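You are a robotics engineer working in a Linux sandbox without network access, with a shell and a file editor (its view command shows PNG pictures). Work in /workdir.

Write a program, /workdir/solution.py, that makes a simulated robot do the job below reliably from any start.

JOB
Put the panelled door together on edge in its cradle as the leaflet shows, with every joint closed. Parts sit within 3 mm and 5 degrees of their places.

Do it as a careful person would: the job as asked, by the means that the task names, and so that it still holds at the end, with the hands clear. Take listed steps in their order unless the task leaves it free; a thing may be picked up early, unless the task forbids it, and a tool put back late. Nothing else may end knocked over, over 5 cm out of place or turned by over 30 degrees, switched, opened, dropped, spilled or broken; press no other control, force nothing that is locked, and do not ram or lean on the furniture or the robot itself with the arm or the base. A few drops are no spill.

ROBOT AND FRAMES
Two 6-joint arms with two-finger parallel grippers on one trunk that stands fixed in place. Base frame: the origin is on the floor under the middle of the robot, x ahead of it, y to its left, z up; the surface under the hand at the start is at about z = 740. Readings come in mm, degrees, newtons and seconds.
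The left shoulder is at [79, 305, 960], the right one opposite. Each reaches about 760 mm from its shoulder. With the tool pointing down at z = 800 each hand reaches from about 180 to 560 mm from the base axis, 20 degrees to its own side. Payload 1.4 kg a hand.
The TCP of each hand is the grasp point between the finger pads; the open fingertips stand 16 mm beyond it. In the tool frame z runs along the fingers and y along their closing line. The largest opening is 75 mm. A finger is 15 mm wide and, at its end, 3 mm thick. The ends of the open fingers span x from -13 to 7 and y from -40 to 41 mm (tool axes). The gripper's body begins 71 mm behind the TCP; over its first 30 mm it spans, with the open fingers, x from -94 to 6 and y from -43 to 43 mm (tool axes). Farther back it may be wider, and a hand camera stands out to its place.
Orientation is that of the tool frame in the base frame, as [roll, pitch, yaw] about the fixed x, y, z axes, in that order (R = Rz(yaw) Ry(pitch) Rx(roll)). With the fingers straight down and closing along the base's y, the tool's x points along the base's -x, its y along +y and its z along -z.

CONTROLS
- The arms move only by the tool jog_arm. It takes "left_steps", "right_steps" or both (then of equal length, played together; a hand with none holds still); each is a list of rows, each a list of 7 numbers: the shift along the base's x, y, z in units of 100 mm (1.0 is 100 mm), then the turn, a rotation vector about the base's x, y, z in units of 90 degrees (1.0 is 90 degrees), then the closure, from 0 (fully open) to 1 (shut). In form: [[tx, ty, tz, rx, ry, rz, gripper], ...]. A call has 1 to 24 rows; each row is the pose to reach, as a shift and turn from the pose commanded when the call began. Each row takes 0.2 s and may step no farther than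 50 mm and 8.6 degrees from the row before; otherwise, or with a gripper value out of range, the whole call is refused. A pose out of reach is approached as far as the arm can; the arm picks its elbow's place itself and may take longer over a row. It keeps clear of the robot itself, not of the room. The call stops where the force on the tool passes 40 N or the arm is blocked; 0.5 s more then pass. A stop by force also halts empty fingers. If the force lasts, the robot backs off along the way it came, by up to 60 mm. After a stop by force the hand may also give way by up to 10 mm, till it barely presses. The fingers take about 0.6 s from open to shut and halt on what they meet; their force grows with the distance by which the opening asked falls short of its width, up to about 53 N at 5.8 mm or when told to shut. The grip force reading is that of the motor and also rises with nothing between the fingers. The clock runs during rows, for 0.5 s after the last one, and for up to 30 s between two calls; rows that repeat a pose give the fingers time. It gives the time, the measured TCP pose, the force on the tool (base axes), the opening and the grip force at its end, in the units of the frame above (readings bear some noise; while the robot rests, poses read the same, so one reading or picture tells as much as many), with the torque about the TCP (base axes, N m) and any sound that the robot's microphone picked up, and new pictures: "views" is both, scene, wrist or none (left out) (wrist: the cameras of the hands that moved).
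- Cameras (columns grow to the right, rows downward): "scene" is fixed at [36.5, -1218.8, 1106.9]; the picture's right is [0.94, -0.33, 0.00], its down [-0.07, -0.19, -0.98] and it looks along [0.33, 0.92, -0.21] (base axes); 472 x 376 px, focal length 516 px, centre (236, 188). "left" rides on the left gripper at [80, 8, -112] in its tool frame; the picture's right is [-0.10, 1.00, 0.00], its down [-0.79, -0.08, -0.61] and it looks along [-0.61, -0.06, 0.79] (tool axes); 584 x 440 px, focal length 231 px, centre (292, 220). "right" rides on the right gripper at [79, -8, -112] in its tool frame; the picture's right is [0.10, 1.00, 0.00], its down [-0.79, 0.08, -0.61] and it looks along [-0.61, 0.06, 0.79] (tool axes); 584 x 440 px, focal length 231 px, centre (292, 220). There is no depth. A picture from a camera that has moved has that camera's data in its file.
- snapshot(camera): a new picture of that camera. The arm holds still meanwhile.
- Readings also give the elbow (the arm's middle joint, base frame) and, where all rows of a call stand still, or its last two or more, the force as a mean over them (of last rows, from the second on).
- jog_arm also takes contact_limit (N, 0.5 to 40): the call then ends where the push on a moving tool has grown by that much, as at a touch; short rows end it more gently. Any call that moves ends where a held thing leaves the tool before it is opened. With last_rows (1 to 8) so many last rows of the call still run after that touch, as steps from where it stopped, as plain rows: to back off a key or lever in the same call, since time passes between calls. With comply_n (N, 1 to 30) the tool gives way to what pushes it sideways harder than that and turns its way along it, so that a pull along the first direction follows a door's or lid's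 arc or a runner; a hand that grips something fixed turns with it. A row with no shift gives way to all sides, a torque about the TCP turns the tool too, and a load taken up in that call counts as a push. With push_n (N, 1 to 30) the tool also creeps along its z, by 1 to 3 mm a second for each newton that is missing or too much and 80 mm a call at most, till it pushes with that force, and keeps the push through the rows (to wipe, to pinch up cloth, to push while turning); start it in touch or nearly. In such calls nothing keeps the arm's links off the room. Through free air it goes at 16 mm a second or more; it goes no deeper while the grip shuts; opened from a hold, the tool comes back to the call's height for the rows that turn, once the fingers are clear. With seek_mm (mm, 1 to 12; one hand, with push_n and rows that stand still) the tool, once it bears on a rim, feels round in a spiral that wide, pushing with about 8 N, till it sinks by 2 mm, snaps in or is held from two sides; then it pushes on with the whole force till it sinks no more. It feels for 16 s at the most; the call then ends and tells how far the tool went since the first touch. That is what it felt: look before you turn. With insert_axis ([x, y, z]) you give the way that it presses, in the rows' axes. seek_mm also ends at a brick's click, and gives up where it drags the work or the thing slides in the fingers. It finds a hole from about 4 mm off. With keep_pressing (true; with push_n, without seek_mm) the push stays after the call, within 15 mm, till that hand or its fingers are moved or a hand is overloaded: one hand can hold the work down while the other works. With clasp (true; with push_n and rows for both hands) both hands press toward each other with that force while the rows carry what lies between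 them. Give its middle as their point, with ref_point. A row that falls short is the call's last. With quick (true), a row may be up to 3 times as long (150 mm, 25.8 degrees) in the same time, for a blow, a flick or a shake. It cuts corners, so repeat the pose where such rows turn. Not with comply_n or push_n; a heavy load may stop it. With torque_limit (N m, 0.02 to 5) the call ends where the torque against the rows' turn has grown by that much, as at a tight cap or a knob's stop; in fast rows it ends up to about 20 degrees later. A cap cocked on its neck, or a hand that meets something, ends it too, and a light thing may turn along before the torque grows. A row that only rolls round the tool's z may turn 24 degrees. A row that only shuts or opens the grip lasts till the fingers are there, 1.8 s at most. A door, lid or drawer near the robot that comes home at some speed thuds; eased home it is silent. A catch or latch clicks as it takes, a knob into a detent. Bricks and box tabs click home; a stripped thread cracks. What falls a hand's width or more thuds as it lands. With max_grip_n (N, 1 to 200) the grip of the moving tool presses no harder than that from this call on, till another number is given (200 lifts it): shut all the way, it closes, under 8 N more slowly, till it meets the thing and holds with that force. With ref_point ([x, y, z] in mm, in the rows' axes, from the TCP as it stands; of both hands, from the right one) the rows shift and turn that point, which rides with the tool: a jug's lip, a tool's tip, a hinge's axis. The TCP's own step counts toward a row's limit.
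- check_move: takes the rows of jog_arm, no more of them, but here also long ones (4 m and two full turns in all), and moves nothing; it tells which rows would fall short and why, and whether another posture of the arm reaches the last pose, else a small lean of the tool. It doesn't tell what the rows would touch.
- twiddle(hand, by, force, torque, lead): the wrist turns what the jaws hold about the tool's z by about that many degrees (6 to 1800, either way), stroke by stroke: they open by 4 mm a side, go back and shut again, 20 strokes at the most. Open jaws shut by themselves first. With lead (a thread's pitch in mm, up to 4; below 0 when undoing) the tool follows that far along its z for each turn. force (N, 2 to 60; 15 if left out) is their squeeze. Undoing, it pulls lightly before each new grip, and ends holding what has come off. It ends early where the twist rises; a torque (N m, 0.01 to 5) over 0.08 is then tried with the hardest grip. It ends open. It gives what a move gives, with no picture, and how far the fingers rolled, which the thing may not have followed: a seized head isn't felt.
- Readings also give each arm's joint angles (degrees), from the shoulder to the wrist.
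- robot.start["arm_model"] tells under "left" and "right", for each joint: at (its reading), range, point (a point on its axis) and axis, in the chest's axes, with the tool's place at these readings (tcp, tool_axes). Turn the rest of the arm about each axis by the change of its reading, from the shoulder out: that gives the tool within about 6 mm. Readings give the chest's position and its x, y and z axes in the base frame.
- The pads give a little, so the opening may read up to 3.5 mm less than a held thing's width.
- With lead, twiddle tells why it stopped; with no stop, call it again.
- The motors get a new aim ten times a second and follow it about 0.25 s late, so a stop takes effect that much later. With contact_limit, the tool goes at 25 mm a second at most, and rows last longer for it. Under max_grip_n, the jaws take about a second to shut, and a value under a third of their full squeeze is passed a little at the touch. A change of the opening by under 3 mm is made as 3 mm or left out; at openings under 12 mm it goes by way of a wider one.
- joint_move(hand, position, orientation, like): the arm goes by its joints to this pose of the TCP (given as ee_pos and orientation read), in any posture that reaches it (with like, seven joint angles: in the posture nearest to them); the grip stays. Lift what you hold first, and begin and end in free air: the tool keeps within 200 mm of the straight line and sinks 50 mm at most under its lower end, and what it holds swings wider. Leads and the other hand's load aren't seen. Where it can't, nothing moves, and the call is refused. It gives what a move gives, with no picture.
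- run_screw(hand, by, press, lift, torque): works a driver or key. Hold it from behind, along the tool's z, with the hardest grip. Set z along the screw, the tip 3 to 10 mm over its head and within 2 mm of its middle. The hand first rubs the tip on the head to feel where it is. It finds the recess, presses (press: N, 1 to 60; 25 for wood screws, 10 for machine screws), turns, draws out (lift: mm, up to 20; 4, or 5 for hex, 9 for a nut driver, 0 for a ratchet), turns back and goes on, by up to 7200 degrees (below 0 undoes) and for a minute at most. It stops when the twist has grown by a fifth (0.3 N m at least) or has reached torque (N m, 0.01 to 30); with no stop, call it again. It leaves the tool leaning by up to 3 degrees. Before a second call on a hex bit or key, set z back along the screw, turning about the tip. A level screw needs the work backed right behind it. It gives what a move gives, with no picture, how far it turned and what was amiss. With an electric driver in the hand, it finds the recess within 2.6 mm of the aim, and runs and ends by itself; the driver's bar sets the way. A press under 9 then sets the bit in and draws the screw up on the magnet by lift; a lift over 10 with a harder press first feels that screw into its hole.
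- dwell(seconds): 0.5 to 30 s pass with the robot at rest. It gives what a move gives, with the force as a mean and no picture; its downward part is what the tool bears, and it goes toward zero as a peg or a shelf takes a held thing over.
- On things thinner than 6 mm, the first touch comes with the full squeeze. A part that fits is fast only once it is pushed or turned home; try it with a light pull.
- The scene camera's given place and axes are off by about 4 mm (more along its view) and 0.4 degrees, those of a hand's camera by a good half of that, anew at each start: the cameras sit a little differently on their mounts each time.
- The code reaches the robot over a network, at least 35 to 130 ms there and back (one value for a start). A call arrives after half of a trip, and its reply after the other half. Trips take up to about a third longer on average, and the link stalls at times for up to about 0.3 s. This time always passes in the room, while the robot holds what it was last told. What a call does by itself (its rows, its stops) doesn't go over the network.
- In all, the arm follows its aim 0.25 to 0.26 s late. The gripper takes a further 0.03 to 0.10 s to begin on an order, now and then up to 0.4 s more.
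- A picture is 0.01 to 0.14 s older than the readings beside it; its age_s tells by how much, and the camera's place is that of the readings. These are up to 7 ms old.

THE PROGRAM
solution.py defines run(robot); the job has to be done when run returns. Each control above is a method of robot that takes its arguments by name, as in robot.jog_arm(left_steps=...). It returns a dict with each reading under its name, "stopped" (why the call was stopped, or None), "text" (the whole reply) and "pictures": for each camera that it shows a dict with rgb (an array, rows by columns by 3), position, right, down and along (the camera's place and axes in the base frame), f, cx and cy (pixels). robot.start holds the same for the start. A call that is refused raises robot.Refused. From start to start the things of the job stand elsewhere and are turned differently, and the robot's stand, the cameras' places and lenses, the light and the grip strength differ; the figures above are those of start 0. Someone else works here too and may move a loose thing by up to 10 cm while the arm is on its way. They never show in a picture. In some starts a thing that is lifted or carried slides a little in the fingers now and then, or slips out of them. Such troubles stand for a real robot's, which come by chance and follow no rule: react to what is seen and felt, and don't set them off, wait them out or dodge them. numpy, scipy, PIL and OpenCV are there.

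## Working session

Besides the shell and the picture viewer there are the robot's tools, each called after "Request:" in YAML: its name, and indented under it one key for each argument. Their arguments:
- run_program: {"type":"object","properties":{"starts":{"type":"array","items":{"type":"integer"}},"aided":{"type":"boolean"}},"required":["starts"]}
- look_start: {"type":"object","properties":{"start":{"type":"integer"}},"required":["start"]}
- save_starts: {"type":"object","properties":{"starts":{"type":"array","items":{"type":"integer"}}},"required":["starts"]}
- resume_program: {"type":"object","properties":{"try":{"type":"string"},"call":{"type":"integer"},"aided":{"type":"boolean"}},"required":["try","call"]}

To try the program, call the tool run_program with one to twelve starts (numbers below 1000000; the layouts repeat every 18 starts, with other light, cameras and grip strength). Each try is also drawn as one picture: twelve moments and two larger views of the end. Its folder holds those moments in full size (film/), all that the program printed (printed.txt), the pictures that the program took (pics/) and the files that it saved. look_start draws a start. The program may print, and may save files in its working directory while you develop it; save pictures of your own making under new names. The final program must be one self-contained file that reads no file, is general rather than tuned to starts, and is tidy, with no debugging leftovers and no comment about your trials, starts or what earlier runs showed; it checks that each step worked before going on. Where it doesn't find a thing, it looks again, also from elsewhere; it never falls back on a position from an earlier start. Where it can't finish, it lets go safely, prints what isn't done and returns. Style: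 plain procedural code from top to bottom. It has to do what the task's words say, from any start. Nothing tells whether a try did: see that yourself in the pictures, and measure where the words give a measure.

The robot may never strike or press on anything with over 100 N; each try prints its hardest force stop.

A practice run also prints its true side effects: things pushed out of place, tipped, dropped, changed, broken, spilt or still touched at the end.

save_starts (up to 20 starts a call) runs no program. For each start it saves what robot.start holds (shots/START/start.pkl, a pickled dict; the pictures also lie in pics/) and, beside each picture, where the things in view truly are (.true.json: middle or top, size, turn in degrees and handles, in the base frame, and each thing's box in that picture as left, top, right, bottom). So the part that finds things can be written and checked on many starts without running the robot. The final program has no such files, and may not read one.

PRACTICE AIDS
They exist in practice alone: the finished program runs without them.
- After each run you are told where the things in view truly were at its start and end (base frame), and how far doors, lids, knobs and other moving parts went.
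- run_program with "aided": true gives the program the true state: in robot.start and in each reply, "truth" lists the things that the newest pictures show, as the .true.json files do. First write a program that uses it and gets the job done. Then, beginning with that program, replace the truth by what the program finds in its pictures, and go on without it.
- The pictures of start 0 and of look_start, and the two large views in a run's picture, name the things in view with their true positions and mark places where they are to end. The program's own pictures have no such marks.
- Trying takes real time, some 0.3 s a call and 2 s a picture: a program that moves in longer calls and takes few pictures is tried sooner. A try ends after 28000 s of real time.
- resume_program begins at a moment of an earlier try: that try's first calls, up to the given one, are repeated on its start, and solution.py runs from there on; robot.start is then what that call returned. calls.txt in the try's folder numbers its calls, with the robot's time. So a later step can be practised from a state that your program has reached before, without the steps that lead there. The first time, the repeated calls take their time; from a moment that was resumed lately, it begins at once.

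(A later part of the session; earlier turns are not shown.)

```bash
cd /workdir && grep -vE '^\s*$' runs/044_start134/out.txt | cut -c1-230 | sed -n '30,200p'
```

```text
[52] look left botile:175/0.66 cradle:144/0.88 
[53] look right botile:188/0.65 cradle:301/0.74 holder:13/0.61 firnel:1/0.36 secnel:12/0.67 firail:33/0.68 muntin:37/0.71 secail:36/0.65 
[53]    watch d=2.5 -6.6 35.8 t=-3.0 -16.0 0.2 F=0 -0 1 w=19.8 
[54] press [-0. -0. -1.] d=1.4 -6.1 25.0 t=-2.9 -15.8 0.1 F=-0 -1 3 w=19.8
[55] creep to 2,-7: [0,-0>1,-7|-4,9]
[62] creep to 2,8: [0,1>1,-7|-4,9] [0,1>-0,-6|-4,7] [0,2>1,-5|-4,8] [0,2>1,-5|-5,7] [0,3>1,-5|-5,7] [0,3>1,-5|-5,7] [0,4>1,-4|-5,6]
[63] press [ 0.  5. -2.] d=1.2 -2.8 20.8 t=-2.2 -15.9 -0.2 F=-5 -2 2 w=19.8
[64] press [-2.  3. -2.] d=0.8 -4.3 20.5 t=-2.2 -16.5 -0.4 F=6 -2 2 w=19.8
[65] press [-2.  2. -2.] d=-0.7 -4.4 17.3 t=-1.4 -0.3 -0.2 F=-5 -0 2 w=19.8
[66] press [ 0.  0. -6.] d=1.4 -4.0 8.9 t=-1.5 -0.6 -0.1 F=-3 0 10 w=19.8
[67] REFIT bottom stile 0.57>0.60 [-0.  -0.   0.1] [-0.2 -0.  -0. ]
[67] look left botile:174/0.60 cradle:111/0.86 
[68] look right botile:175/0.42 cradle:237/0.68 holder:12/0.64 firnel:1/0.75 secnel:12/0.64 firail:32/0.69 muntin:40/0.74 secail:34/0.67 
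[68]    watch d=0.3 -7.0 11.2 t=-4.3 -0.1 -0.0 F=-3 0 10 w=19.8 
[69] press [ 0.  7. -1.] d=-1.3 -0.4 10.8 t=-4.0 0.3 0.1 F=-6 -6 -4 w=19.8
[70] press [ 0.  4. -5.] d=-1.0 2.0 5.0 t=-1.7 0.2 0.1 F=-6 -4 2 w=19.8
[71] press [ 0.  0. -6.] d=-0.2 -0.9 -0.7 t=0.3 -0.0 -0.2 F=-6 2 6 w=19.8
[72] look left botile:175/0.62 cradle:102/0.92 
[73] look right botile:183/0.55 cradle:225/0.67 holder:11/0.63 secnel:11/0.59 firail:32/0.67 muntin:40/0.70 secail:34/0.64 
[73]    watch d=0.5 -0.6 -0.1 t=-0.0 -0.2 -0.2 F=-6 2 6 w=19.8 
[74] press [ 0.  0. -4.] d=0.0 -0.1 -0.5 t=0.1 0.0 -0.1 F=-3 2 4 w=19.8
[75] press [ -0.  -0. -12.] d=0.4 -1.2 -1.5 t=0.0 -0.1 -0.2 F=2 0 14 w=19.8
[76] press [ 0.  0. -2.] d=-0.9 -1.0 -1.1 t=0.1 0.1 -0.3 F=2 -1 3 w=19.8
[77] look left botile:174/0.62 cradle:101/0.93 
[78] look right botile:184/0.54 cradle:229/0.67 holder:11/0.58 firnel:1/0.56 secnel:11/0.65 firail:32/0.66 muntin:40/0.71 secail:34/0.67 
[78]    watch d=0.7 -0.4 0.0 t=-0.1 -0.2 -0.1 F=2 -1 3 w=19.8 
[84] look left botile:355/0.71 cradle:383/0.75 topile:1/1.12 holder:52/0.70 firnel:30/0.52 secnel:44/0.65 firail:58/0.72 
[84] MARK checked 1 0.0/-0.0 t=160.5 cpu=21 real=151 checks=54
[87] MARK sorted t=173.8 cpu=21 real=155 checks=57
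[87] plan first rail rl c6.6 p0,53 dir-0/60 h0
[91] look right botile:173/0.74 cradle:192/0.73 holder:46/0.78 firnel:38/0.94 firail:113/0.85 muntin:153/0.72 secail:114/0.75 
[94] look right botile:153/0.77 cradle:178/0.80 holder:45/0.86 firnel:33/0.96 firail:122/0.83 muntin:175/0.73 secail:97/0.64 
[97] hold first rail right True F=-3 -1 3 w=35.6
[99] look right botile:150/0.76 cradle:193/0.78 holder:51/0.88 firnel:32/0.96 firail:102/0.71 muntin:178/0.73 secail:103/0.65 
[99] MARK fetched first rail t=195.8 cpu=24 real=171 checks=64
[105] look left firnel:8/0.00 firail:18/0.46 
[107] look left firnel:7/0.00 firail:20/0.55 
[109] hold first rail left True F=-4 3 2 w=35.6
[112] look right botile:44/0.71 cradle:66/0.76 topile:34/0.88 secnel:7/0.54 firail:71/0.56 muntin:15/0.83 secail:43/0.74 
[113] MARK handed t=228.1 cpu=27 real=200 checks=72
[115] look left topile:31/0.93 firail:88/0.65 
[118] look right botile:273/0.62 cradle:115/0.90 topile:65/0.77 firail:258/0.62 
[119] poke [ 0.   0.6  0.  -0.   0.   0. ] d=0.5 1.2 17.6 t=0.2 -0.1 0.3 F=-1 -2 5 w=35.6
[120] look left botile:6/1.14 topile:38/0.91 firail:92/0.54 
[121] look right botile:261/0.60 cradle:105/0.83 topile:45/0.76 firail:262/0.63 
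[121]    watch d=-0.9 1.1 16.5 t=0.2 0.2 1.4 F=-1 -2 5 w=35.6 
[122] press [ 0.  0. -3.] d=-0.1 1.0 17.2 t=0.4 0.1 0.1 F=-2 0 7 w=35.6
[122] rub [0.  3.5 0. ] -0.0
[123] press [-0. -0. -7.] d=1.7 2.4 17.4 t=-0.1 -0.4 0.6 F=-2 0 10 w=35.6
[124] look left botile:4/1.11 topile:36/0.94 firail:126/0.55 
[125] look right botile:267/0.60 cradle:104/0.67 topile:47/0.70 firail:256/0.63 
[125]    watch d=-1.1 1.6 16.4 t=-0.5 0.4 1.5 F=-2 0 10 w=35.6 
[126] press [-0. -0. -3.] d=0.1 0.3 16.8 t=-0.2 0.1 0.4 F=-1 -1 7 w=35.6
[126] rub [-0. -5. -0.] -0.0
[127] press [-0. -0. -7.] d=1.9 0.5 17.2 t=-0.1 -0.6 0.2 F=-1 0 10 w=35.6
[128] look left topile:31/0.82 secnel:3/0.73 firail:127/0.53 
[129] look right botile:263/0.59 cradle:107/0.57 topile:47/0.73 firail:258/0.60 
[129]    watch d=-1.2 0.5 16.4 t=-0.2 0.5 1.4 F=-1 0 10 w=35.6 
[130] poke [ 0.9  0.1  0.  -0.2 -0.2 -1.4] d=1.3 -1.2 17.7 t=-0.2 -0.4 -1.8 F=-2 -1 6 w=35.6
[131] REFIT first rail 0.50>0.52 [ 0.  0. -0.] [ 0.  -0.  -0.2]
[131] look left botile:4/1.14 topile:15/0.91 secnel:29/0.64 firail:126/0.52 
[132] REFIT first rail 0.45>0.48 [-0.   0.1  0.2] [ 0.  -0.  -0.1]
[132] look right botile:267/0.61 cradle:117/0.88 topile:44/0.72 firail:269/0.48 
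[132]    watch d=-0.4 -0.8 18.0 t=-0.1 -0.0 -2.3 F=-2 -1 6 w=35.6 
[133] press [ 0.  0. -3.] d=-0.4 -0.8 17.3 t=-0.2 0.2 -0.0 F=-2 1 6 w=35.6
[133] rub [0.  3.5 0. ] -0.0
[134] press [-0. -0. -7.] d=2.2 -0.1 18.0 t=-0.0 -0.6 0.1 F=-2 0 10 w=35.6
[135] REFIT first rail 0.50>0.53 [ 0.1 -0.  -0.3] [ 0.   0.  -0.2]
[135] look left topile:24/0.86 secnel:5/0.71 firail:125/0.53 
[136] look right botile:266/0.62 cradle:118/0.67 topile:48/0.67 firail:265/0.61 
[136]    watch d=-1.4 -0.1 16.9 t=-0.1 0.7 1.4 F=-2 0 10 w=35.6 
[137] press [ 0.  0. -3.] d=4.9 -0.5 19.1 t=0.5 -0.8 -0.0 F=5 -1 1 w=35.6
[137] rub [ 5.    0.22 -0.  ] -0.0
[138] press [-0. -0. -7.] d=4.9 1.0 17.7 t=-0.4 -0.9 0.5 F=-1 0 10 w=35.6
[139] look left topile:17/0.94 secnel:7/0.68 firail:124/0.43 
[140] look right botile:270/0.61 cradle:120/0.90 topile:47/0.68 firail:265/0.61 
[140]    watch d=-2.4 1.2 16.4 t=-0.4 1.7 1.4 F=-1 0 10 w=35.6 
[141] poke [ 1.3  1.5  0.  -0.1 -0.2  0.9] d=1.4 1.9 16.3 t=-0.1 -0.1 1.2 F=-3 -1 6 w=35.6
[142] look left topile:9/0.91 secnel:7/0.66 firail:126/0.44 
[143] look right botile:265/0.61 cradle:122/0.86 topile:48/0.69 firail:256/0.61 
[143]    watch d=-1.7 1.6 16.7 t=-0.1 1.0 1.5 F=-3 -1 6 w=35.6 
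[144] press [ 0. -0. -3.] d=1.0 0.2 17.6 t=-0.0 -0.0 0.4 F=3 -1 2 w=35.6
[144] rub [ 2.53 -2.42 -0.  ] -0.0
[145] press [-0. -0. -7.] d=2.0 0.8 17.2 t=0.0 -0.6 0.2 F=-1 -1 11 w=35.6
[146] look left secnel:16/0.66 firail:124/0.46 
[147] look right botile:266/0.60 cradle:122/0.81 topile:47/0.66 firail:257/0.54 
[147]    watch d=-2.3 2.2 16.3 t=0.2 0.9 1.4 F=-1 -1 11 w=35.6 
[148] press [ 0. -0. -3.] d=3.9 -1.2 18.5 t=-0.1 -0.4 -0.2 F=4 -1 2 w=35.6
[148] rub [ 3.63 -3.43 -0.  ] -0.0
[149] press [-0. -0. -7.] d=4.0 -0.4 17.5 t=-0.1 -1.0 -0.1 F=-1 -2 8 w=35.6
[150] REFIT first rail 0.36>0.40 [-0.2 -0.  -0. ] [ 0.1  0.1 -0.2]
[150] look left secnel:16/0.65 firail:124/0.40 
[151] REFIT first rail 0.50>0.51 [-0.2  0.2 -0. ] [-0.1  0.   0.5]
[151] REFIT first rail 0.51>0.61 [-0.5  0.3  0.2] [-0.1 -0.   1.4]
[151] look right botile:264/0.61 cradle:122/0.89 topile:46/0.66 firail:256/0.61 
[151]    watch d=-2.9 1.6 17.0 t=0.3 1.4 1.7 F=-1 -2 8 w=35.6 
[152] poke [ 2.1  1.   0.  -0.  -0.7  0.2] d=5.0 -0.3 18.3 t=-0.1 -1.1 0.1 F=-2 -1 6 w=35.6
[153] REFIT first rail 0.36>0.41 [-0.3  0.1 -0.2] [ 0.1  0.2 -0. ]
[153] look left secnel:17/0.67 firail:122/0.41 
[154] look right botile:266/0.62 cradle:121/0.90 topile:47/0.62 firail:251/0.58 
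[154]    watch d=-3.1 2.5 16.6 t=0.4 1.7 1.5 F=-2 -1 6 w=35.6 
[155] poke [ 2.9  0.5  0.  -0.1 -1.2 -0.5] d=5.9 -1.1 17.5 t=-0.2 -1.7 -0.7 F=0 0 4 w=35.6
[156] look left firnel:4/0.35 secnel:13/0.68 firail:122/0.41 
[157] look right botile:273/0.63 cradle:122/0.89 topile:46/0.59 firail:252/0.56 
[157]    watch d=5.6 -0.7 17.4 t=-0.3 -1.7 -0.1 F=0 0 4 w=35.6 
[158] poke [ 2.9  0.5  0.   0.1 -1.2 -0.5] d=4.8 -0.6 16.8 t=-0.1 -1.5 -0.5 F=-0 -1 4 w=35.6
[159] look left firnel:5/0.62 secnel:13/0.66 firail:126/0.40 
[160] look right botile:274/0.62 cradle:121/0.90 topile:45/0.60 firail:252/0.56 
[160]    watch d=4.8 0.3 16.7 t=-0.0 -1.6 0.2 F=-0 -1 4 w=35.6 
[161] poke [-1.9  0.8  0.   0.1  0.4 -0.7] d=-0.3 -0.8 15.4 t=-0.0 0.0 -0.8 F=0 -1 4 w=35.6
[162] look left firnel:8/0.68 secnel:15/0.61 firail:122/0.37 
[163] REFIT first rail 0.47>0.56 [-0.7  0.6  0.5] [-0.2  0.   2.1]
[163] look right botile:274/0.60 cradle:120/0.89 topile:46/0.65 firail:240/0.56 
[163]    watch d=-0.6 0.7 17.5 t=-0.0 -0.2 1.4 F=0 -1 4 w=35.6 
[164] press [-0.  0. -3.] d=2.3 12.5 17.9 t=2.3 -0.5 0.7 F=-4 1 3 w=35.6
[164] rub [0.  3.5 0. ] -0.0
[165] press [-0. -0. -7.] d=4.2 7.7 17.9 t=0.7 -0.9 1.2 F=-3 1 10 w=35.6
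[166] REFIT first rail 0.37>0.40 [ 0.1 -0.1 -0.6] [ 0.  -0.1 -0. ]
[166] look left firnel:10/0.42 secnel:15/0.51 firail:120/0.40 
[167] REFIT first rail 0.52>0.54 [-0.   0.3  0.1] [0.1 0.  0. ]
[167] look right botile:271/0.64 cradle:119/0.80 topile:47/0.67 firail:198/0.54 
[167]    watch d=4.0 9.5 17.8 t=1.2 -0.8 1.3 F=-3 1 10 w=35.6 
[167] TRIAL first rail False
[168] press [0. 0. 0.] d=-1.8 7.4 20.4 t=-0.2 1.2 -0.0 F=-0 -1 0 w=35.6
[168]    watch d=-1.8 7.4 20.4 t=-0.2 1.2 -0.0 F=-0 -1 0 w=35.6 
[169] press [0. 0. 3.] d=18.4 9.1 51.4 t=0.4 -4.4 -0.2 F=4 -0 -0 w=35.6
[170] REFIT first rail 0.38>0.42 [ 0.2 -0.1 -1. ] [ 0.  -0.  -0.1]
[170] look left secnel:32/0.69 firail:121/0.42 
[171] look right botile:279/0.62 cradle:122/0.88 topile:74/0.74 firail:100/0.47 
[171]    watch d=19.5 9.3 50.2 t=0.5 -4.7 -0.2 F=4 -0 -0 w=35.6 
[172] poke [ 0.   0.6  0.  -0.   0.   0. ] d=1.8 1.9 16.9 t=-0.1 -0.5 0.0 F=-0 -1 3 w=35.6
[173] look left firnel:12/0.61 secnel:15/0.66 firail:125/0.36 
[174] look right botile:272/0.60 cradle:119/0.76 topile:45/0.59 firail:242/0.55 
[174]    watch d=0.8 2.8 16.0 t=-0.1 -0.4 1.0 F=-0 -1 3 w=35.6 
[175] press [-0. -0. -3.] d=-2.1 -12.8 15.9 t=-1.8 0.2 -1.2 F=-4 -2 3 w=35.6
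[175] rub [-0.  -3.5 -0. ] -0.0
[176] press [-0. -0. -7.] d=0.4 -8.4 15.6 t=-0.6 -0.2 -1.4 F=-4 -2 7 w=35.6
[177] REFIT first rail 0.38>0.39 [-0.1 -0.   0.1] [ 0. -0. -0.]
[177] look left firnel:15/0.67 secnel:16/0.55 firail:122/0.39 
[178] REFIT first rail 0.41>0.44 [-0.1 -0.   0.4] [ 0.  0. -0.]
[178] look right botile:267/0.58 cradle:118/0.87 topile:43/0.57 firail:269/0.44 
[178]    watch d=-0.1 -7.6 16.8 t=-0.3 -0.1 -1.6 F=-4 -2 7 w=35.6 
[179] poke [-0.8 -1.6  0.   0.1  0.4 -1. ] d=1.2 -4.0 16.8 t=0.0 0.1 -1.1 F=-0 -1 4 w=35.6
[180] look left firnel:15/0.49 secnel:16/0.48 firail:122/0.36 
[181] look right botile:270/0.61 cradle:120/0.88 topile:45/0.59 firail:250/0.55 
[181]    watch d=2.0 -2.4 17.1 t=0.1 -0.2 0.5 F=-0 -1 4 w=35.6 
[182] press [-0.  0. -3.] d=-0.8 0.7 16.1 t=0.3 0.2 0.2 F=-1 0 -0 w=35.6
[182] rub [-2.21  2.71 -0.  ] -0.0
[183] press [-0. -0. -7.] d=1.4 2.0 16.8 t=0.1 -0.6 0.4 F=-0 -1 10 w=35.6
[184] look left firnel:16/0.53 secnel:16/0.48 firail:125/0.38 
[185] REFIT first rail 0.52>0.56 [-0.1  0.2  0.3] [ 0.  -0.   0.1]
[185] look right botile:267/0.61 cradle:120/0.81 topile:46/0.59 firail:236/0.56 
[185]    watch d=0.3 3.1 17.4 t=-0.0 -0.5 1.3 F=-0 -1 10 w=35.6 
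[186] press [ 0. -0. -3.] d=-3.7 -16.7 16.7 t=-2.1 0.6 -2.7 F=-4 -2 3 w=35.6
[186] rub [-0. -5. -0.] -0.0
[187] press [-0. -0. -7.] d=1.6 -7.3 17.1 t=-0.5 -0.6 -1.5 F=-1 -2 10 w=35.6
[188] REFIT first rail 0.37>0.39 [-0.1 -0.  -0.2] [ 0.  -0.1 -0. ]
[188] look left firnel:20/0.62 secnel:16/0.61 firail:123/0.39 
[189] REFIT first rail 0.42>0.52 [-1.   0.8 -0.1] [-0.2  0.   2.4]
[189] look right botile:260/0.61 cradle:121/0.42 topile:44/0.46 firail:248/0.52 
[189]    watch d=1.0 -6.0 16.4 t=-0.5 -0.7 1.1 F=-1 -2 10 w=35.6 
[190] poke [-2.7  1.4  0.  -0.   0.6 -1.5] d=-0.9 -0.4 16.3 t=0.0 0.5 -1.4 F=-0 -1 4 w=35.6
[191] look left firnel:25/0.56 secnel:15/0.46 firail:124/0.34 
[192] REFIT first rail 0.38>0.41 [-0.2  0.9  0.5] [0.1 0.  0.1]
[192] look right botile:264/0.60 cradle:118/0.55 topile:46/0.53 firail:262/0.41 
[192]    watch d=-0.1 3.4 17.1 t=0.6 0.2 -1.1 F=-0 -1 4 w=35.6 
[193] press [ 0. -0. -3.] d=-2.8 -10.1 16.5 t=-1.8 0.5 -0.7 F=-0 -1 5 w=35.6
[193] rub [-0.  -3.5 -0. ] -0.0
[194] press [-0. -0. -7.] d=0.7 -5.2 16.5 t=-0.5 -0.6 -0.9 F=-1 -0 8 w=35.6
[195] REFIT first rail 0.37>0.39 [-0.1  0.  -0.2] [ 0.  -0.1 -0. ]
[195] look left firnel:24/0.61 secnel:14/0.57 firail:124/0.39 
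```

```bash
cd /workdir && python3 dev/pv.py 044_start134 115,118,120,121,139,140 3 1.1; sed -n 1,30p runs/044_start134/out.txt | cut -c1-200
```

```text
[4] look left  
[6] look left botile:193/0.75 
[8] look left botile:64/0.86 cradle:255/0.84 topile:24/0.91 holder:47/0.68 firnel:31/0.75 secnel:42/0.65 firail:109/0.59 
[10] look left botile:150/0.87 cradle:138/0.86 topile:92/0.82 firail:5/0.60 
[13] look right botile:64/0.90 cradle:97/0.82 holder:13/0.76 firnel:1/0.69 firail:52/0.84 muntin:89/0.69 
[15] look right botile:64/0.87 cradle:119/0.84 holder:41/0.82 firnel:22/0.60 secnel:22/0.41 firail:69/0.89 muntin:150/0.73 secail:76/0.62 
[17] look right botile:191/0.75 cradle:201/0.85 topile:52/0.89 holder:56/0.74 firnel:49/0.45 secnel:41/0.57 firail:74/0.80 muntin:40/0.56 secail:49/0.61 
[19] look right botile:127/0.82 cradle:78/0.85 topile:73/0.82 holder:21/0.77 firnel:9/0.94 firail:43/0.65 muntin:85/0.60 secail:75/0.54 
[23] look right botile:54/0.76 cradle:140/0.74 topile:48/0.67 firail:196/0.70 muntin:46/1.06 
[23] inspected first rail 0.07 [-1. -0. -0.]
[25] look right botile:92/0.77 cradle:78/0.79 topile:14/0.99 firail:219/0.72 muntin:316/0.73 
[25] inspected muntin 0.40 [-1. -0.  0.]
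[27] look right botile:53/0.71 cradle:25/0.71 holder:92/0.67 firnel:49/0.76 firail:100/0.77 muntin:144/0.74 secail:186/0.72 
[27] inspected second rail 0.05 [-1.  0. -0.]
[27] MARK sorted t=55.0 cpu=6 real=44 checks=16
[27] plan bottom stile l c0.5 p0,10 dir102/0 h0
[32] look left botile:283/0.86 cradle:173/0.91 holder:6/0.66 firnel:15/0.50 secnel:24/0.50 firail:3/0.93 
[32] REFIT bottom stile 0.86>0.87 [0.1 1.  0. ] [-0.   0.1  0. ]
[35] look left botile:280/0.82 cradle:169/0.91 holder:8/0.49 firnel:13/0.46 secnel:20/0.55 
[37] hold bottom stile left True F=1 0 4 w=19.8
[39] look left botile:174/0.80 cradle:211/0.86 holder:11/0.61 firnel:13/0.44 secnel:20/0.58 
[39] MARK fetched bottom stile t=80.3 cpu=9 real=63 checks=23
[42] look left botile:175/0.63 cradle:126/0.75 
[45] look right botile:212/0.62 cradle:313/0.73 holder:11/0.64 firnel:1/0.55 secnel:12/0.67 firail:32/0.66 muntin:38/0.75 secail:34/0.64 
[47] place d=2.2 -6.0 38.5 t=-2.8 -15.8 0.1 F=-5 1 -1 w=19.8
[48] look left botile:175/0.71 cradle:125/0.89 
[49] look right botile:183/0.63 cradle:309/0.75 holder:12/0.64 firnel:1/0.44 secnel:12/0.65 firail:33/0.66 muntin:37/0.73 secail:36/0.66 
[49]    watch d=2.7 -6.2 38.1 t=-2.8 -15.9 0.1 F=-5 1 -1 w=19.8 
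[51] place d=2.7 -6.5 35.4 t=-3.0 -16.2 0.1 F=0 -0 1 w=19.8
[52] look left botile:175/0.66 cradle:144/0.88 
```

View /workdir/dev/s.png

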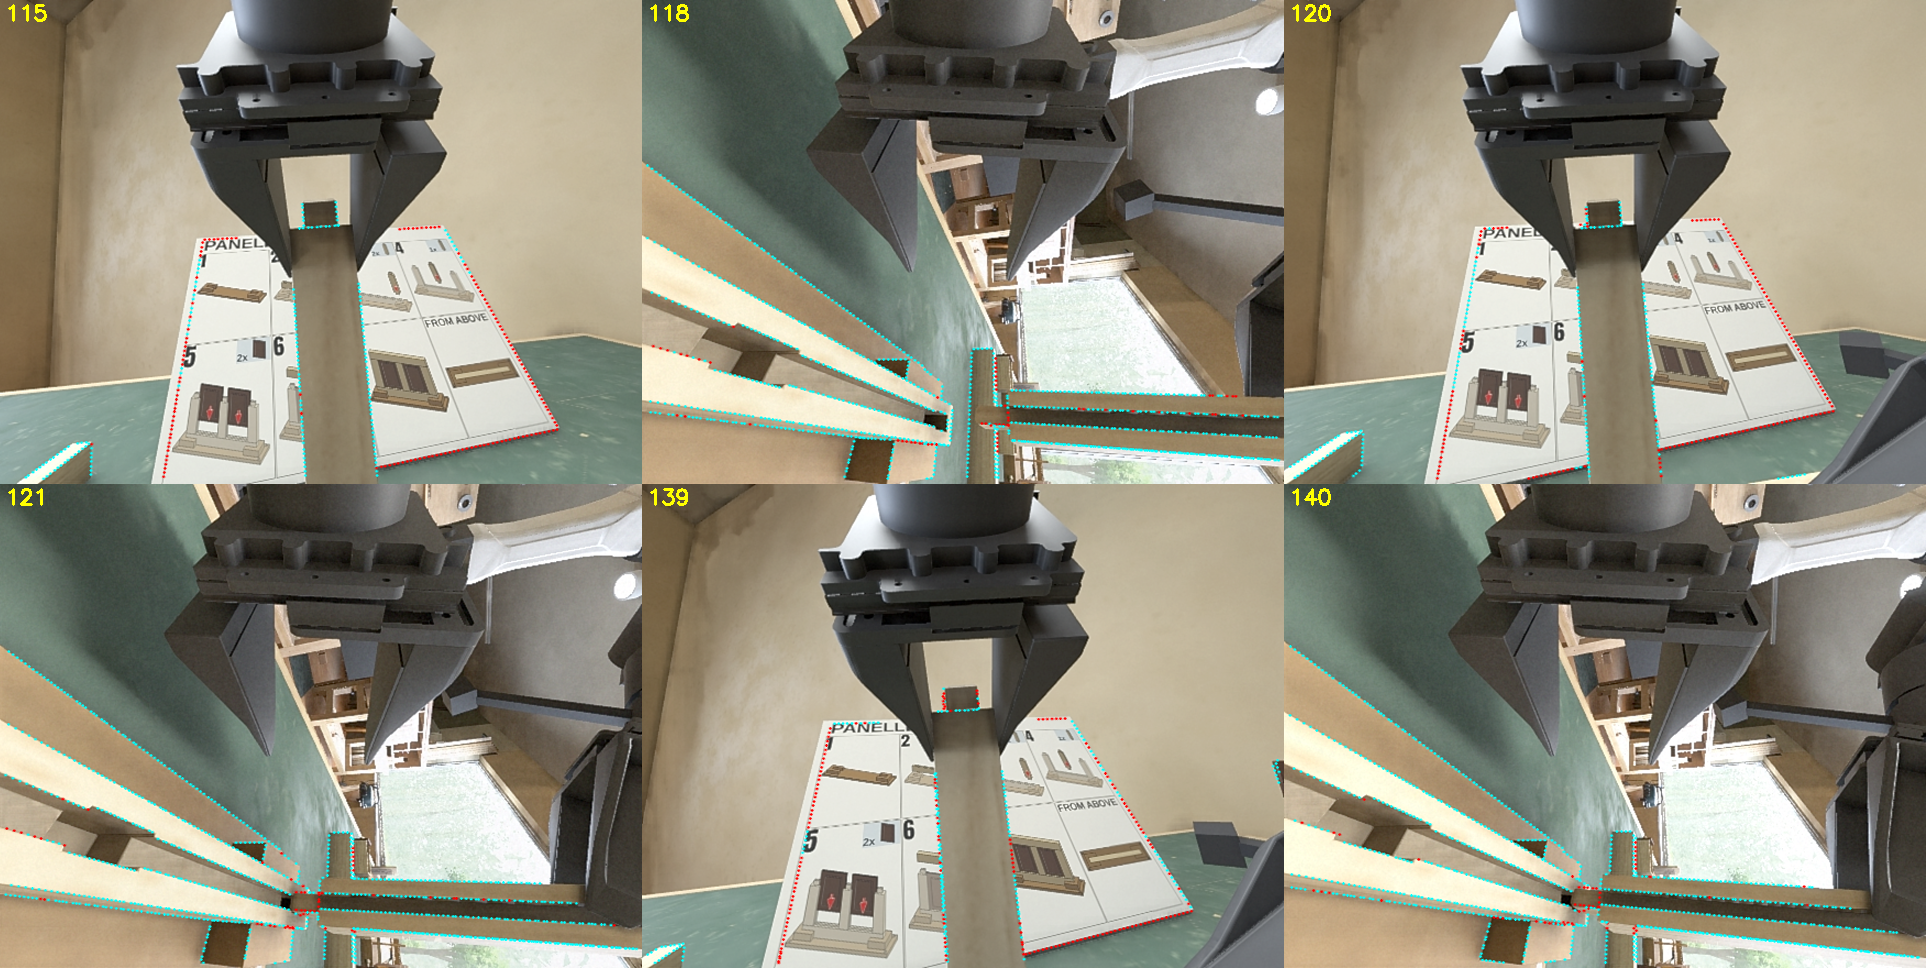

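```bash
cd /workdir && cat dev/pv.py | head -60; ls runs/044_start134 | head; ls runs/044_start134/pics | head -5; sed -n '200,330p' runs/044_start134/out.txt | grep -E 'watch|MARK|plan|TRIAL|hold' | cut -c1-150
```

```text
# pv.py RUN call,call,... [cols] [scale] [crop u0,v0,u1,v1 in upright picture] : pictures with overlay
exec(open('/workdir/dev/base.py').read())
def load(run,only=None):
    f=open(f'/workdir/runs/{run}/log.pkl','rb');o=[]
    for _ in range(99999):
        try: l=pickle.load(f)
        except EOFError: break
        o+=[a for a in (l if isinstance(l,list) else [l]) if only is None or a['n'] in only]
    return o
def state(l,key='after'):
    S=SimpleNamespace(**pickle.loads(l.get(key) or l['S']))
    S.robot=SimpleNamespace(start={'pictures':l['reply']['pictures']},snapshot=lambda camera:l['reply'])
    return S,take_view(S,l['args']['camera'])
if __name__=='__main__':
    L={l["n"]:l for l in load(sys.argv[1])};ims=[];sc=float(sys.argv[4]) if len(sys.argv)>4 else 1
    for k in sys.argv[2].split(','):
        raw=k.endswith('r');l=L[int(k.rstrip('r'))];S,v=state(l)
        im=overlay(S,v,s=sc) if not raw else np.ascontiguousarray(cv2.resize((255*(v['rgb']/255)**.8).astype('u1'),None,fx=sc,fy=sc,interpolation=cv2.INTER_CUBIC)[::-1,::-1])
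        if len(sys.argv)>5: a,b,c,d=[int(float(t)*sc) for t in sys.argv[5].split(',')];im=np.ascontiguousarray(im[b:d,a:c])
        cv2.putText(im,k,(5,20),0,.7,(255,255,0),2);ims.append(im)
    sheet(ims,int(sys.argv[3]) if len(sys.argv)>3 else 3,'/workdir/dev/s.png')
calls.txt
film
film.png
log.pkl
out.txt
pics
printed.txt
solution.py
state_113.pkl
state_262.pkl
000_left.json
000_left.png
000_right.json
000_right.png
000_scene.json
[196]    watch d=0.8 -5.2 16.2 t=-0.5 -0.8 -1.0 F=-1 -0 8 w=35.6 
[200]    watch d=-4.8 33.5 -6.8 t=4.3 2.2 4.6 F=-4 4 6 w=35.6 
[203]    watch d=-9.8 2.9 19.0 t=0.3 1.9 -1.4 F=0 -0 2 w=35.6 
[206]    watch d=-1.0 -2.2 16.8 t=-0.9 0.1 1.5 F=-0 -0 3 w=35.6 
[210]    watch d=5.1 7.1 17.2 t=1.3 -0.9 0.9 F=-1 1 8 w=35.6 
[213]    watch d=0.5 0.0 16.4 t=-1.1 -0.5 1.2 F=-0 -0 4 w=35.6 
[216] look left holder:1/0.03 firnel:23/0.44 secnel:14/0.16 firail:123/0.31 
[217]    watch d=4.9 7.2 17.0 t=1.0 -0.7 0.8 F=-2 1 9 w=35.6 
[220]    watch d=-1.3 1.1 16.0 t=0.4 0.0 -1.7 F=-0 -0 4 w=35.6 
[224]    watch d=1.3 -4.0 15.2 t=-0.7 -0.5 0.8 F=-2 -0 8 w=35.6 
[227] look left botile:1/1.15 holder:2/0.15 firnel:25/0.36 firail:122/0.35 LOST second panel
[228]    watch d=4.1 5.3 -2.2 t=0.2 -0.3 0.6 F=-1 -1 5 w=35.6 
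[228] TRIAL first rail False
[229]    watch d=0.4 4.2 23.3 t=-0.0 1.0 0.2 F=-0 -1 0 w=35.6 
[232]    watch d=-5.0 6.0 14.0 t=0.1 0.4 2.5 F=0 -1 2 w=35.6 
[235]    watch d=2.1 -2.6 10.6 t=0.3 0.3 -2.4 F=0 -0 2 w=35.6 
[235] TRIAL first rail True
[240]    watch d=-5.6 -0.3 -2.2 t=-0.0 1.2 -0.6 F=-2 -1 0 w=35.6 
[244]    watch d=-4.8 0.4 -3.8 t=-0.5 1.0 2.0 F=-1 0 0 w=35.6 
[247] look left holder:2/0.88 firnel:22/0.55 secnel:13/0.48 LOST first rail
[248]    watch d=-5.1 4.1 -3.9 t=0.7 1.1 0.1 F=1 0 4 w=35.6 
[249]    watch d=-19.3 4.3 9.1 t=0.3 3.1 0.4 F=-0 -1 0 w=35.6 
[252]    watch d=-13.2 11.5 32.2 t=1.2 -1.6 0.4 F=5 -0 -0 w=35.6 
[252] MARK PRINT Trying again: the first rail doesn't go in.
[262] look left holder:37/0.62 firnel:83/0.44 secnel:43/0.48 LOST first rail
[262] plan first rail l c0.4 p-12,77 dir-26/78 h0
[262] MARK fetched first rail t=590.7 cpu=140 real=689 checks=141
[264] look left holder:20/0.74 firnel:65/0.38 secnel:59/0.59 LOST first rail
[269] look left holder:38/0.61 firnel:16/0.41 secnel:14/0.59 LOST first rail
[270]    watch d=-2.3 -8.9 6.1 t=-1.2 1.5 -1.1 F=0 -1 2 w=35.6 
[272] look left botile:4/0.42 holder:42/0.69 firnel:18/0.45 secnel:14/0.59 LOST first rail
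[273]    watch d=3.3 2.9 13.3 t=0.3 -0.0 2.5 F=0 0 2 w=35.6 
[273] TRIAL first rail True
[277] look left botile:37/0.57 holder:37/0.61 firnel:15/0.29 secnel:17/0.49 LOST first rail
[278]    watch d=-1.5 -1.9 17.3 t=-0.6 0.3 -0.3 F=2 2 2 w=35.6 
[281] look left botile:22/0.56 holder:43/0.61 firnel:18/0.51 secnel:24/0.55 LOST first rail
[282]    watch d=16.4 -9.5 16.6 t=-1.1 -3.3 -1.7 F=2 -0 3 w=35.6 
```

```bash
cd /workdir && python3 dev/pv.py 044_start134 118r,121r,132r,140r,157r,167r,178r,189r,196r,200r,228r,235r 4 3.2 210,320,350,430
```

```text
(no output)
```

View /workdir/dev/s.png

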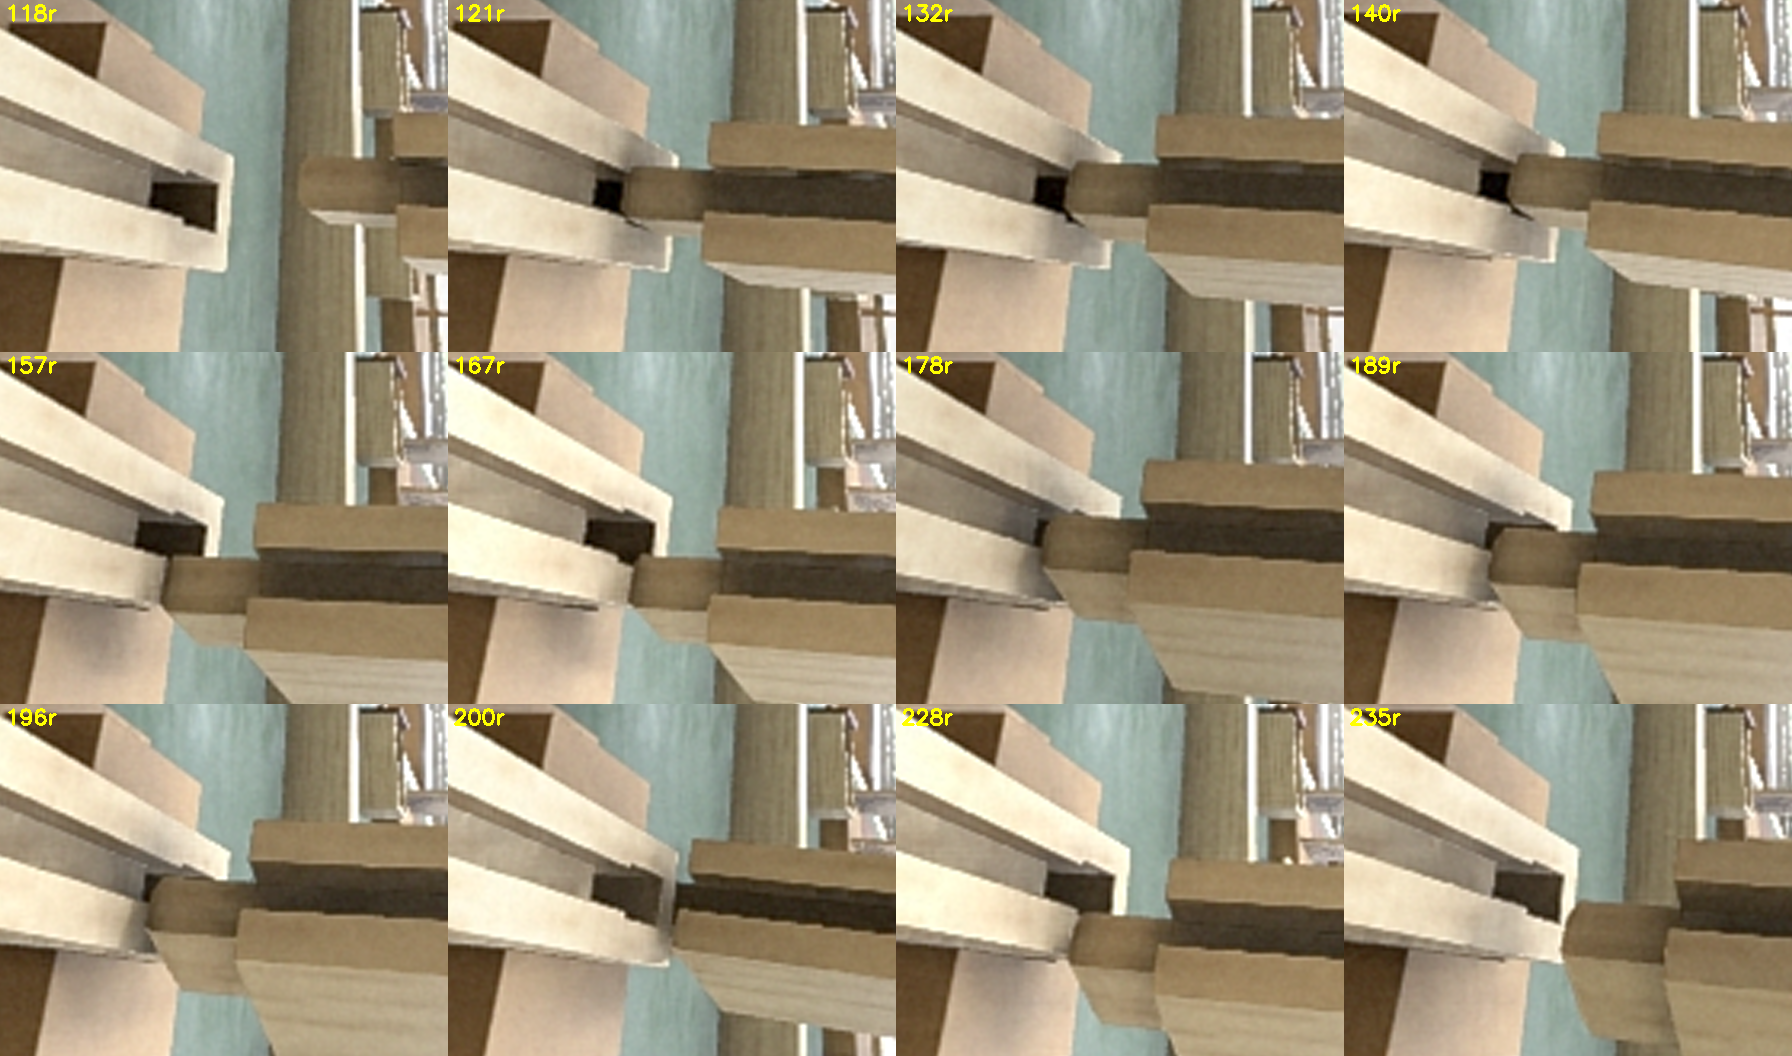

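```bash
cd /workdir && grep -n 'checked 5\|checked 4' runs/044_start143/out.txt; awk '/checked 4/{f=1} f' runs/044_start143/out.txt | cut -c1-210 | grep -vE 'REFIT' | head -150
```

```text
(no output)
```

```bash
cd /workdir && grep -n 'MARK' runs/044_start143/out.txt | cut -c1-150; awk '/checked 3/{f=1} f' runs/044_start143/out.txt | cut -c1-210 | grep -vE 'REFIT' | head -90
```

```text
16:[28] MARK sorted t=59.9 cpu=9 real=51 checks=16
22:[40] MARK fetched bottom stile t=82.4 cpu=12 real=70 checks=23
80:[128] MARK checked 1 0.0/-0.0 t=212.3 cpu=33 real=216 checks=91
81:[131] MARK sorted t=224.1 cpu=33 real=219 checks=94
87:[143] MARK fetched first rail t=243.2 cpu=35 real=232 checks=101
115:[168] MARK checked 2 -0.8/-0.8 t=291.3 cpu=39 real=272 checks=116
116:[171] MARK sorted t=304.4 cpu=39 real=276 checks=119
122:[178] MARK sorted t=317.9 cpu=42 real=288 checks=122
128:[188] MARK fetched second rail t=335.8 cpu=45 real=304 checks=127
133:[206] MARK handed t=380.1 cpu=49 real=340 checks=139
156:[228] MARK checked 3 0.0/0.0 t=423.0 cpu=54 real=384 checks=153
157:[230] MARK sorted t=434.0 cpu=54 real=387 checks=155
161:[233] MARK sorted t=440.7 cpu=56 real=399 checks=156
167:[242] MARK fetched muntin t=454.4 cpu=60 real=417 checks=160
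172:[259] MARK handed t=493.7 cpu=64 real=453 checks=171
220:[290] MARK PRINT Trying again: there is no place to look from.
227:[298] MARK sorted t=576.5 cpu=80 real=540 checks=204
237:[315] MARK freed True [ 558.01 -139.65  740.11] [-23.75  -0.02 112.93]
239:[316] MARK fetched first panel t=609.1 cpu=94 real=590 checks=222
289:[386] MARK PRINT Trying again: there is no place to look from.
295:[394] MARK sorted t=746.1 cpu=119 real=703 checks=284
298:[395] MARK PRINT Trying again: the left hand can't reach there.
305:[401] MARK sorted t=758.6 cpu=124 real=717 checks=290
308:[402] MARK PRINT Trying again: the left hand can't reach there.
315:[408] MARK sorted t=771.1 cpu=130 real=732 checks=296
318:[409] MARK PRINT Trying again: the left hand can't reach there.
325:[415] MARK sorted t=783.4 cpu=136 real=746 checks=302
328:[416] MARK PRINT Trying again: the left hand can't reach there.
335:[422] MARK sorted t=796.0 cpu=141 real=759 checks=308
338:[423] MARK PRINT Trying again: the left hand can't reach there.
345:[429] MARK sorted t=808.8 cpu=148 real=773 checks=314
348:[430] MARK PRINT Trying again: the left hand can't reach there.
355:[436] MARK sorted t=821.1 cpu=153 real=785 checks=320
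358:[437] MARK PRINT Trying again: the left hand can't reach there.
365:[443] MARK sorted t=833.8 cpu=159 real=797 checks=326
368:[444] MARK PRINT Trying again: the left hand can't reach there.
376:[450] MARK PRINT Not in place: second panel, top stile.
377:[450] MARK end t=846.1 cpu=166 real=812 checks=333
[228] MARK checked 3 0.0/0.0 t=423.0 cpu=54 real=384 checks=153
[230] MARK sorted t=434.0 cpu=54 real=387 checks=155
[230] plan muntin rl c6.1 p0,11 dir-0/60 h0
[233] look right cradle:149/0.84 secail:101/0.57 muntin:92/0.52 holder:12/0.98 botile:75/0.56 
[233] MARK sorted t=440.7 cpu=56 real=399 checks=156
[233] plan muntin rl c8.4 p0,11 dir-0/70 h0
[236] look right cradle:164/0.84 secail:88/0.62 muntin:93/0.87 holder:14/1.00 botile:65/0.57 
[238] look right cradle:164/0.82 secail:71/0.60 muntin:92/0.87 botile:40/0.54 
[240] hold muntin right True F=1 1 3 w=31.5
[242] look right cradle:167/0.83 secail:77/0.63 muntin:51/0.80 botile:51/0.56 
[242] MARK fetched muntin t=454.4 cpu=60 real=417 checks=160
[248] look left muntin:35/0.53 
[251] look left muntin:46/0.58 
[254] hold muntin left True F=0 1 3 w=31.3
[257] look right cradle:12/0.66 topile:55/0.89 firail:84/0.78 muntin:36/0.51 
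[259] MARK handed t=493.7 cpu=64 real=453 checks=171
[262] look left firail:245/0.52 secail:274/0.61 muntin:87/0.66 holder:41/0.62 firnel:22/0.68 secnel:39/0.50 botile:42/0.87 
[265] look right cradle:77/0.58 topile:89/0.86 firail:151/0.62 muntin:192/0.59 botile:96/0.57 
[266] poke [ 0.  0.  0. -0.  0.  0.] d=1.6 -2.7 17.7 t=-0.5 -0.7 -0.0 F=-2 0 5 w=31.3
[267] look left cradle:17/0.74 firail:269/0.51 secail:229/0.67 muntin:77/0.70 holder:42/0.74 secnel:40/0.41 botile:297/0.77 
[268] look right cradle:78/0.57 topile:80/0.81 firail:150/0.61 muntin:208/0.56 botile:80/0.47 
[268]    watch d=0.8 -4.3 17.4 t=-0.6 -0.8 -0.1 F=-2 0 5 w=31.3 
[269] press [ 0.  0. -3.] d=-1.6 -2.5 17.5 t=-0.1 -0.1 -0.4 F=-4 4 5 w=31.3
[269] rub [0.  3.5 0. ] -0.0
[270] press [-0. -0. -7.] d=0.9 -2.0 18.0 t=-0.4 -0.7 -0.2 F=-3 -2 11 w=31.3
[271] look left cradle:17/0.72 firail:272/0.50 secail:234/0.68 muntin:77/0.69 holder:41/0.71 secnel:40/0.42 botile:297/0.77 
[272] look right cradle:76/0.57 topile:82/0.76 firail:149/0.61 muntin:211/0.55 botile:79/0.45 
[272]    watch d=0.9 -2.0 17.2 t=-0.5 -0.4 -0.1 F=-3 -2 11 w=31.3 
[273] press [ 0.  0. -3.] d=-0.3 -0.1 17.4 t=0.2 0.1 -0.1 F=-3 3 4 w=31.3
[273] rub [0. 5. 0.] -0.0
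[274] press [-0. -0. -7.] d=2.8 -0.4 17.5 t=-0.4 -1.0 0.4 F=-2 0 12 w=31.3
[275] look left cradle:13/0.73 firail:273/0.48 secail:240/0.67 muntin:80/0.67 holder:37/0.63 secnel:41/0.51 botile:288/0.79 
[276] look right cradle:78/0.54 topile:86/0.83 firail:148/0.62 muntin:215/0.57 botile:81/0.45 
[276]    watch d=0.1 -0.8 16.9 t=-0.4 0.5 0.2 F=-2 0 12 w=31.3 
[277] poke [-0.8  4.3  0.   0.6  0.8  0.1] d=-0.1 2.8 17.2 t=0.3 0.6 -0.0 F=-4 0 6 w=31.3
[278] look left cradle:15/0.67 firail:271/0.49 secail:234/0.68 muntin:81/0.67 holder:40/0.57 firnel:30/0.50 secnel:41/0.55 botile:277/0.79 
[279] look right cradle:81/0.55 topile:87/0.85 firail:148/0.61 muntin:214/0.58 botile:83/0.44 
[279]    watch d=0.7 2.6 17.3 t=0.4 0.5 -0.2 F=-4 0 6 w=31.3 
[280] press [-0. -0. -3.] d=-0.1 1.8 15.4 t=-0.1 0.3 -0.2 F=2 -3 0 w=31.3
[280] rub [-0.  -3.5 -0. ] -0.0
[281] press [-0. -0. -7.] d=-5.7 1.8 5.5 t=0.4 1.3 -0.5 F=4 -2 2 w=31.3
[282] look left cradle:47/0.67 firail:278/0.54 secail:219/0.69 muntin:65/0.65 holder:35/0.68 secnel:39/0.48 botile:310/0.73 LOST first panel
[283] look right cradle:77/0.59 topile:83/0.87 firail:151/0.60 muntin:205/0.59 botile:73/0.47 
[283]    watch d=-0.7 -0.0 5.0 t=-0.3 -1.6 -0.3 F=4 -2 2 w=31.3 
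[283] TRIAL muntin True
[284] press [ 0.  0. -4.] d=-0.7 -0.2 0.6 t=0.2 -0.5 -0.5 F=-5 3 7 w=31.3
[284] CHECK left hand would fall short: row 4, 5, 6, 10, 11, 12 (row 4: the arm would meet the robot's body; short by 15.0 mm and 4.0 degrees; no clear posture re
[285] press [ -0.  -0. -12.] d=-2.6 2.2 -2.5 t=0.9 0.7 -0.1 F=-4 3 11 w=31.3
[285] CHECK left hand would fall short: row 1, 2, 3 (row 1: the arm would meet the robot's body; short by 12.0 mm and 1.0 degrees; no clear posture reaches the la
[285] CHECK left hand would fall short: row 1, 2, 3 (row 1: the arm would meet the robot's body; short by 9.0 mm and 1.0 degrees; no clear posture reaches the las
[285] CHECK left hand would fall short: row 1, 2, 3 (row 1: the arm would meet the robot's body; short by 7.0 mm and 1.0 degrees; no clear posture reaches the las
[285] CHECK left hand would fall short: row 1, 2, 3 (row 1: the arm would meet the robot's body; short by 4.0 mm and 1.0 degrees; no clear posture reaches the las
[286] press [ 0.  0. -2.] d=-1.5 1.1 -1.4 t=0.2 0.3 -0.1 F=-2 -2 12 w=31.3
[287] look left cradle:55/0.63 firail:273/0.49 secail:218/0.70 muntin:63/0.65 holder:35/0.67 secnel:39/0.42 botile:301/0.73 
[288] look right cradle:80/0.51 topile:86/0.78 firail:147/0.62 muntin:219/0.56 botile:64/0.41 
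[288]    watch d=0.1 -0.3 0.2 t=-0.4 0.1 0.3 F=-2 -2 12 w=31.3 
[290] CHECK left hand would fall short: row 1, 2, 3, 4, 5, 6 (row 1: the arm would meet the robot's body; short by 26.0 mm and 6.0 degrees; no clear posture reach
[290] CHECK left hand would fall short: row 1, 2, 3, 4, 5, 6, 7, 8, 9, 10, 11, 12, 13, 14, 15, 16, 17, 18, 19, 20, 21, 22, 23 (row 1: the arm would meet the robot
[290] CHECK left hand would fall short: row 1, 2, 3, 4, 5, 6, 7, 8, 9, 10, 11, 12, 13, 14, 15, 16, 17, 18, 19, 20, 21, 22, 23 (row 1: the arm would meet the robot
[290] CHECK left hand would fall short: row 1, 2, 3, 4, 5, 6, 7, 8, 9, 10, 11, 12, 13, 14, 15, 16, 17, 18, 19, 20, 21, 22, 23 (row 1: the arm would meet the robot
[290] CHECK left hand would fall short: row 1, 2, 3, 4, 5, 6, 7, 8, 9, 10, 11, 12, 13, 14, 15, 16, 17, 18, 19, 20, 21, 22, 23 (row 1: the arm would meet the robot
[290] MARK PRINT Trying again: there is no place to look from.
[290] TRACE go_look:1164 < check_door:2275 < run:2337
[290] CHECK left hand would fall short: row 1, 2, 3 (row 1: the arm would meet the robot's body; short by 22.0 mm and 5.0 degrees; no clear posture reaches the la
[291] CHECK left hand would fall short: row 1, 2, 3, 4, 5, 6, 7, 8, 9, 10, 11, 12, 13, 14, 15, 16, 17, 18, 19, 20, 21, 22, 23 (row 1: the arm would meet the robot
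[292] look left cradle:388/0.72 topile:45/0.85 firail:133/0.59 secail:99/0.65 muntin:117/0.46 holder:16/0.52 firnel:26/0.36 secnel:19/0.34 botile:262/0.57 
[292] CHECK left hand would fall short: row 1, 2, 3, 4, 5, 6, 7, 8, 9, 10, 11, 12, 13, 14, 15, 16, 17, 18, 19, 20, 21, 22 (row 1: the arm would meet the robot's b
[296] look right cradle:79/0.64 topile:64/0.79 firail:150/0.60 muntin:219/0.55 botile:68/0.48 
[298] MARK sorted t=576.5 cpu=80 real=540 checks=204
[298] plan first panel r c3.3 p30,66 dir90/70 h24
[298] CHECK left hand would fall short: row 1, 2, 3, 4, 5, 6, 7, 8, 9, 10, 11, 12, 13, 14, 15, 16, 17, 18, 19, 20, 21, 22 (row 1: the arm would meet the robot's b
[302] look right cradle:166/0.76 topile:23/0.73 firail:72/0.66 secail:49/0.63 muntin:78/0.68 firnel:80/0.81 secnel:119/0.55 botile:64/0.61 
[307] look right cradle:180/0.77 topile:26/0.80 firail:74/0.65 secail:52/0.64 muntin:82/0.65 firnel:86/0.81 secnel:151/0.58 botile:68/0.61 
[313] hold first panel right True F=-5 1 0 w=5.3
[315] CHECK left hand would fall short: row 1, 2, 3, 4, 5, 6, 7, 8, 9, 10, 11, 12, 13, 14, 15, 16, 17, 18, 19, 20, 21, 22, 23, 24 (row 1: the arm would meet the r
[315] CHECK left hand would fall short: row 1, 2, 3, 4, 5, 6, 7, 8, 9, 10, 11, 12, 13, 14, 15, 16, 17, 18, 19, 20, 21 (row 1: the arm would meet the robot's body;
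[315] CHECK left hand would fall short: row 1, 2, 3, 4, 5, 6, 7, 8, 9, 10, 11, 12, 13, 14, 15, 16, 17, 18, 19 (row 1: the arm would meet the robot's body; short b
[315] CHECK left hand would fall short: row 1, 2, 3, 4, 5, 6, 7, 8, 9, 10, 11, 12, 13, 14, 15, 16, 17, 18, 19, 20 (row 1: the arm would meet the robot's body; sho
[315] MARK freed True [ 558.01 -139.65  740.11] [-23.75  -0.02 112.93]
[316] look right cradle:90/0.74 topile:19/0.77 firail:81/0.65 secail:69/0.63 muntin:94/0.67 firnel:70/0.80 secnel:112/0.54 botile:90/0.62 
[316] MARK fetched first panel t=609.1 cpu=94 real=590 checks=222
[318] look right firnel:71/0.80 
[319] poke [ 0.   0.   0.  -2.5  0.   0. ] d=0.9 0.9 147.9 t=-1.9 -0.1 -0.0 F=6 7 3 w=5.3
[320] look right firnel:70/0.80 
[320]    watch d=2.0 1.3 147.7 t=-1.8 -0.3 -0.1 F=6 7 3 w=5.3 m 2.1,1.3,146.1 | 1.9,1.3,149.3 tips -0.0,0.0 -0.0,0.0 -0.0,0.0
[321] creep to 0,0: [-0,-0>0,1|1,5]
[327] creep to -17,0: [-1,-0>-6,-0|0,4] [-0,-0>-9,-2|0,4] [-0,-0>-11,-2|1,4] [-1,-0>-13,-2|1,4] [-1,-0>-14,-1|1,4] [-1,-0>-15,-1|0,4]
[343] creep to 16,-0: [1,0>-4,-4|1,5] [0,0>-1,-4|-1,3] [0,0>-1,-5|-2,3] [0,0>2,-5|-1,3] [1,0>5,-5|-2,3] [1,0>7,-5|-2,3] [1,0>11,-5|-2,3] [1,0>12,-5|-2,3] [1,0>12,-5|-3,2] [1,0>12,-6|-3,2] [1,0>12,-6|-3,2] [1,0>
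[344] creep to -17,0: [-1,0>12,-17|-19,-10]
[355] creep to 0,0: [-0,0>5,-21|-32,-23] [-1,1>4,-20|-39,-34] [-1,1>4,-18|-40,-35] [-1,1>3,-16|-41,-37] [-1,1>2,-14|-41,-37] [-1,2>1,-13|-41,-37] [-1,2>1,-13|-40,-36] [-2,2>0,-12|-40,-36] [-2,2>-1,-8|-38,-34] [
```

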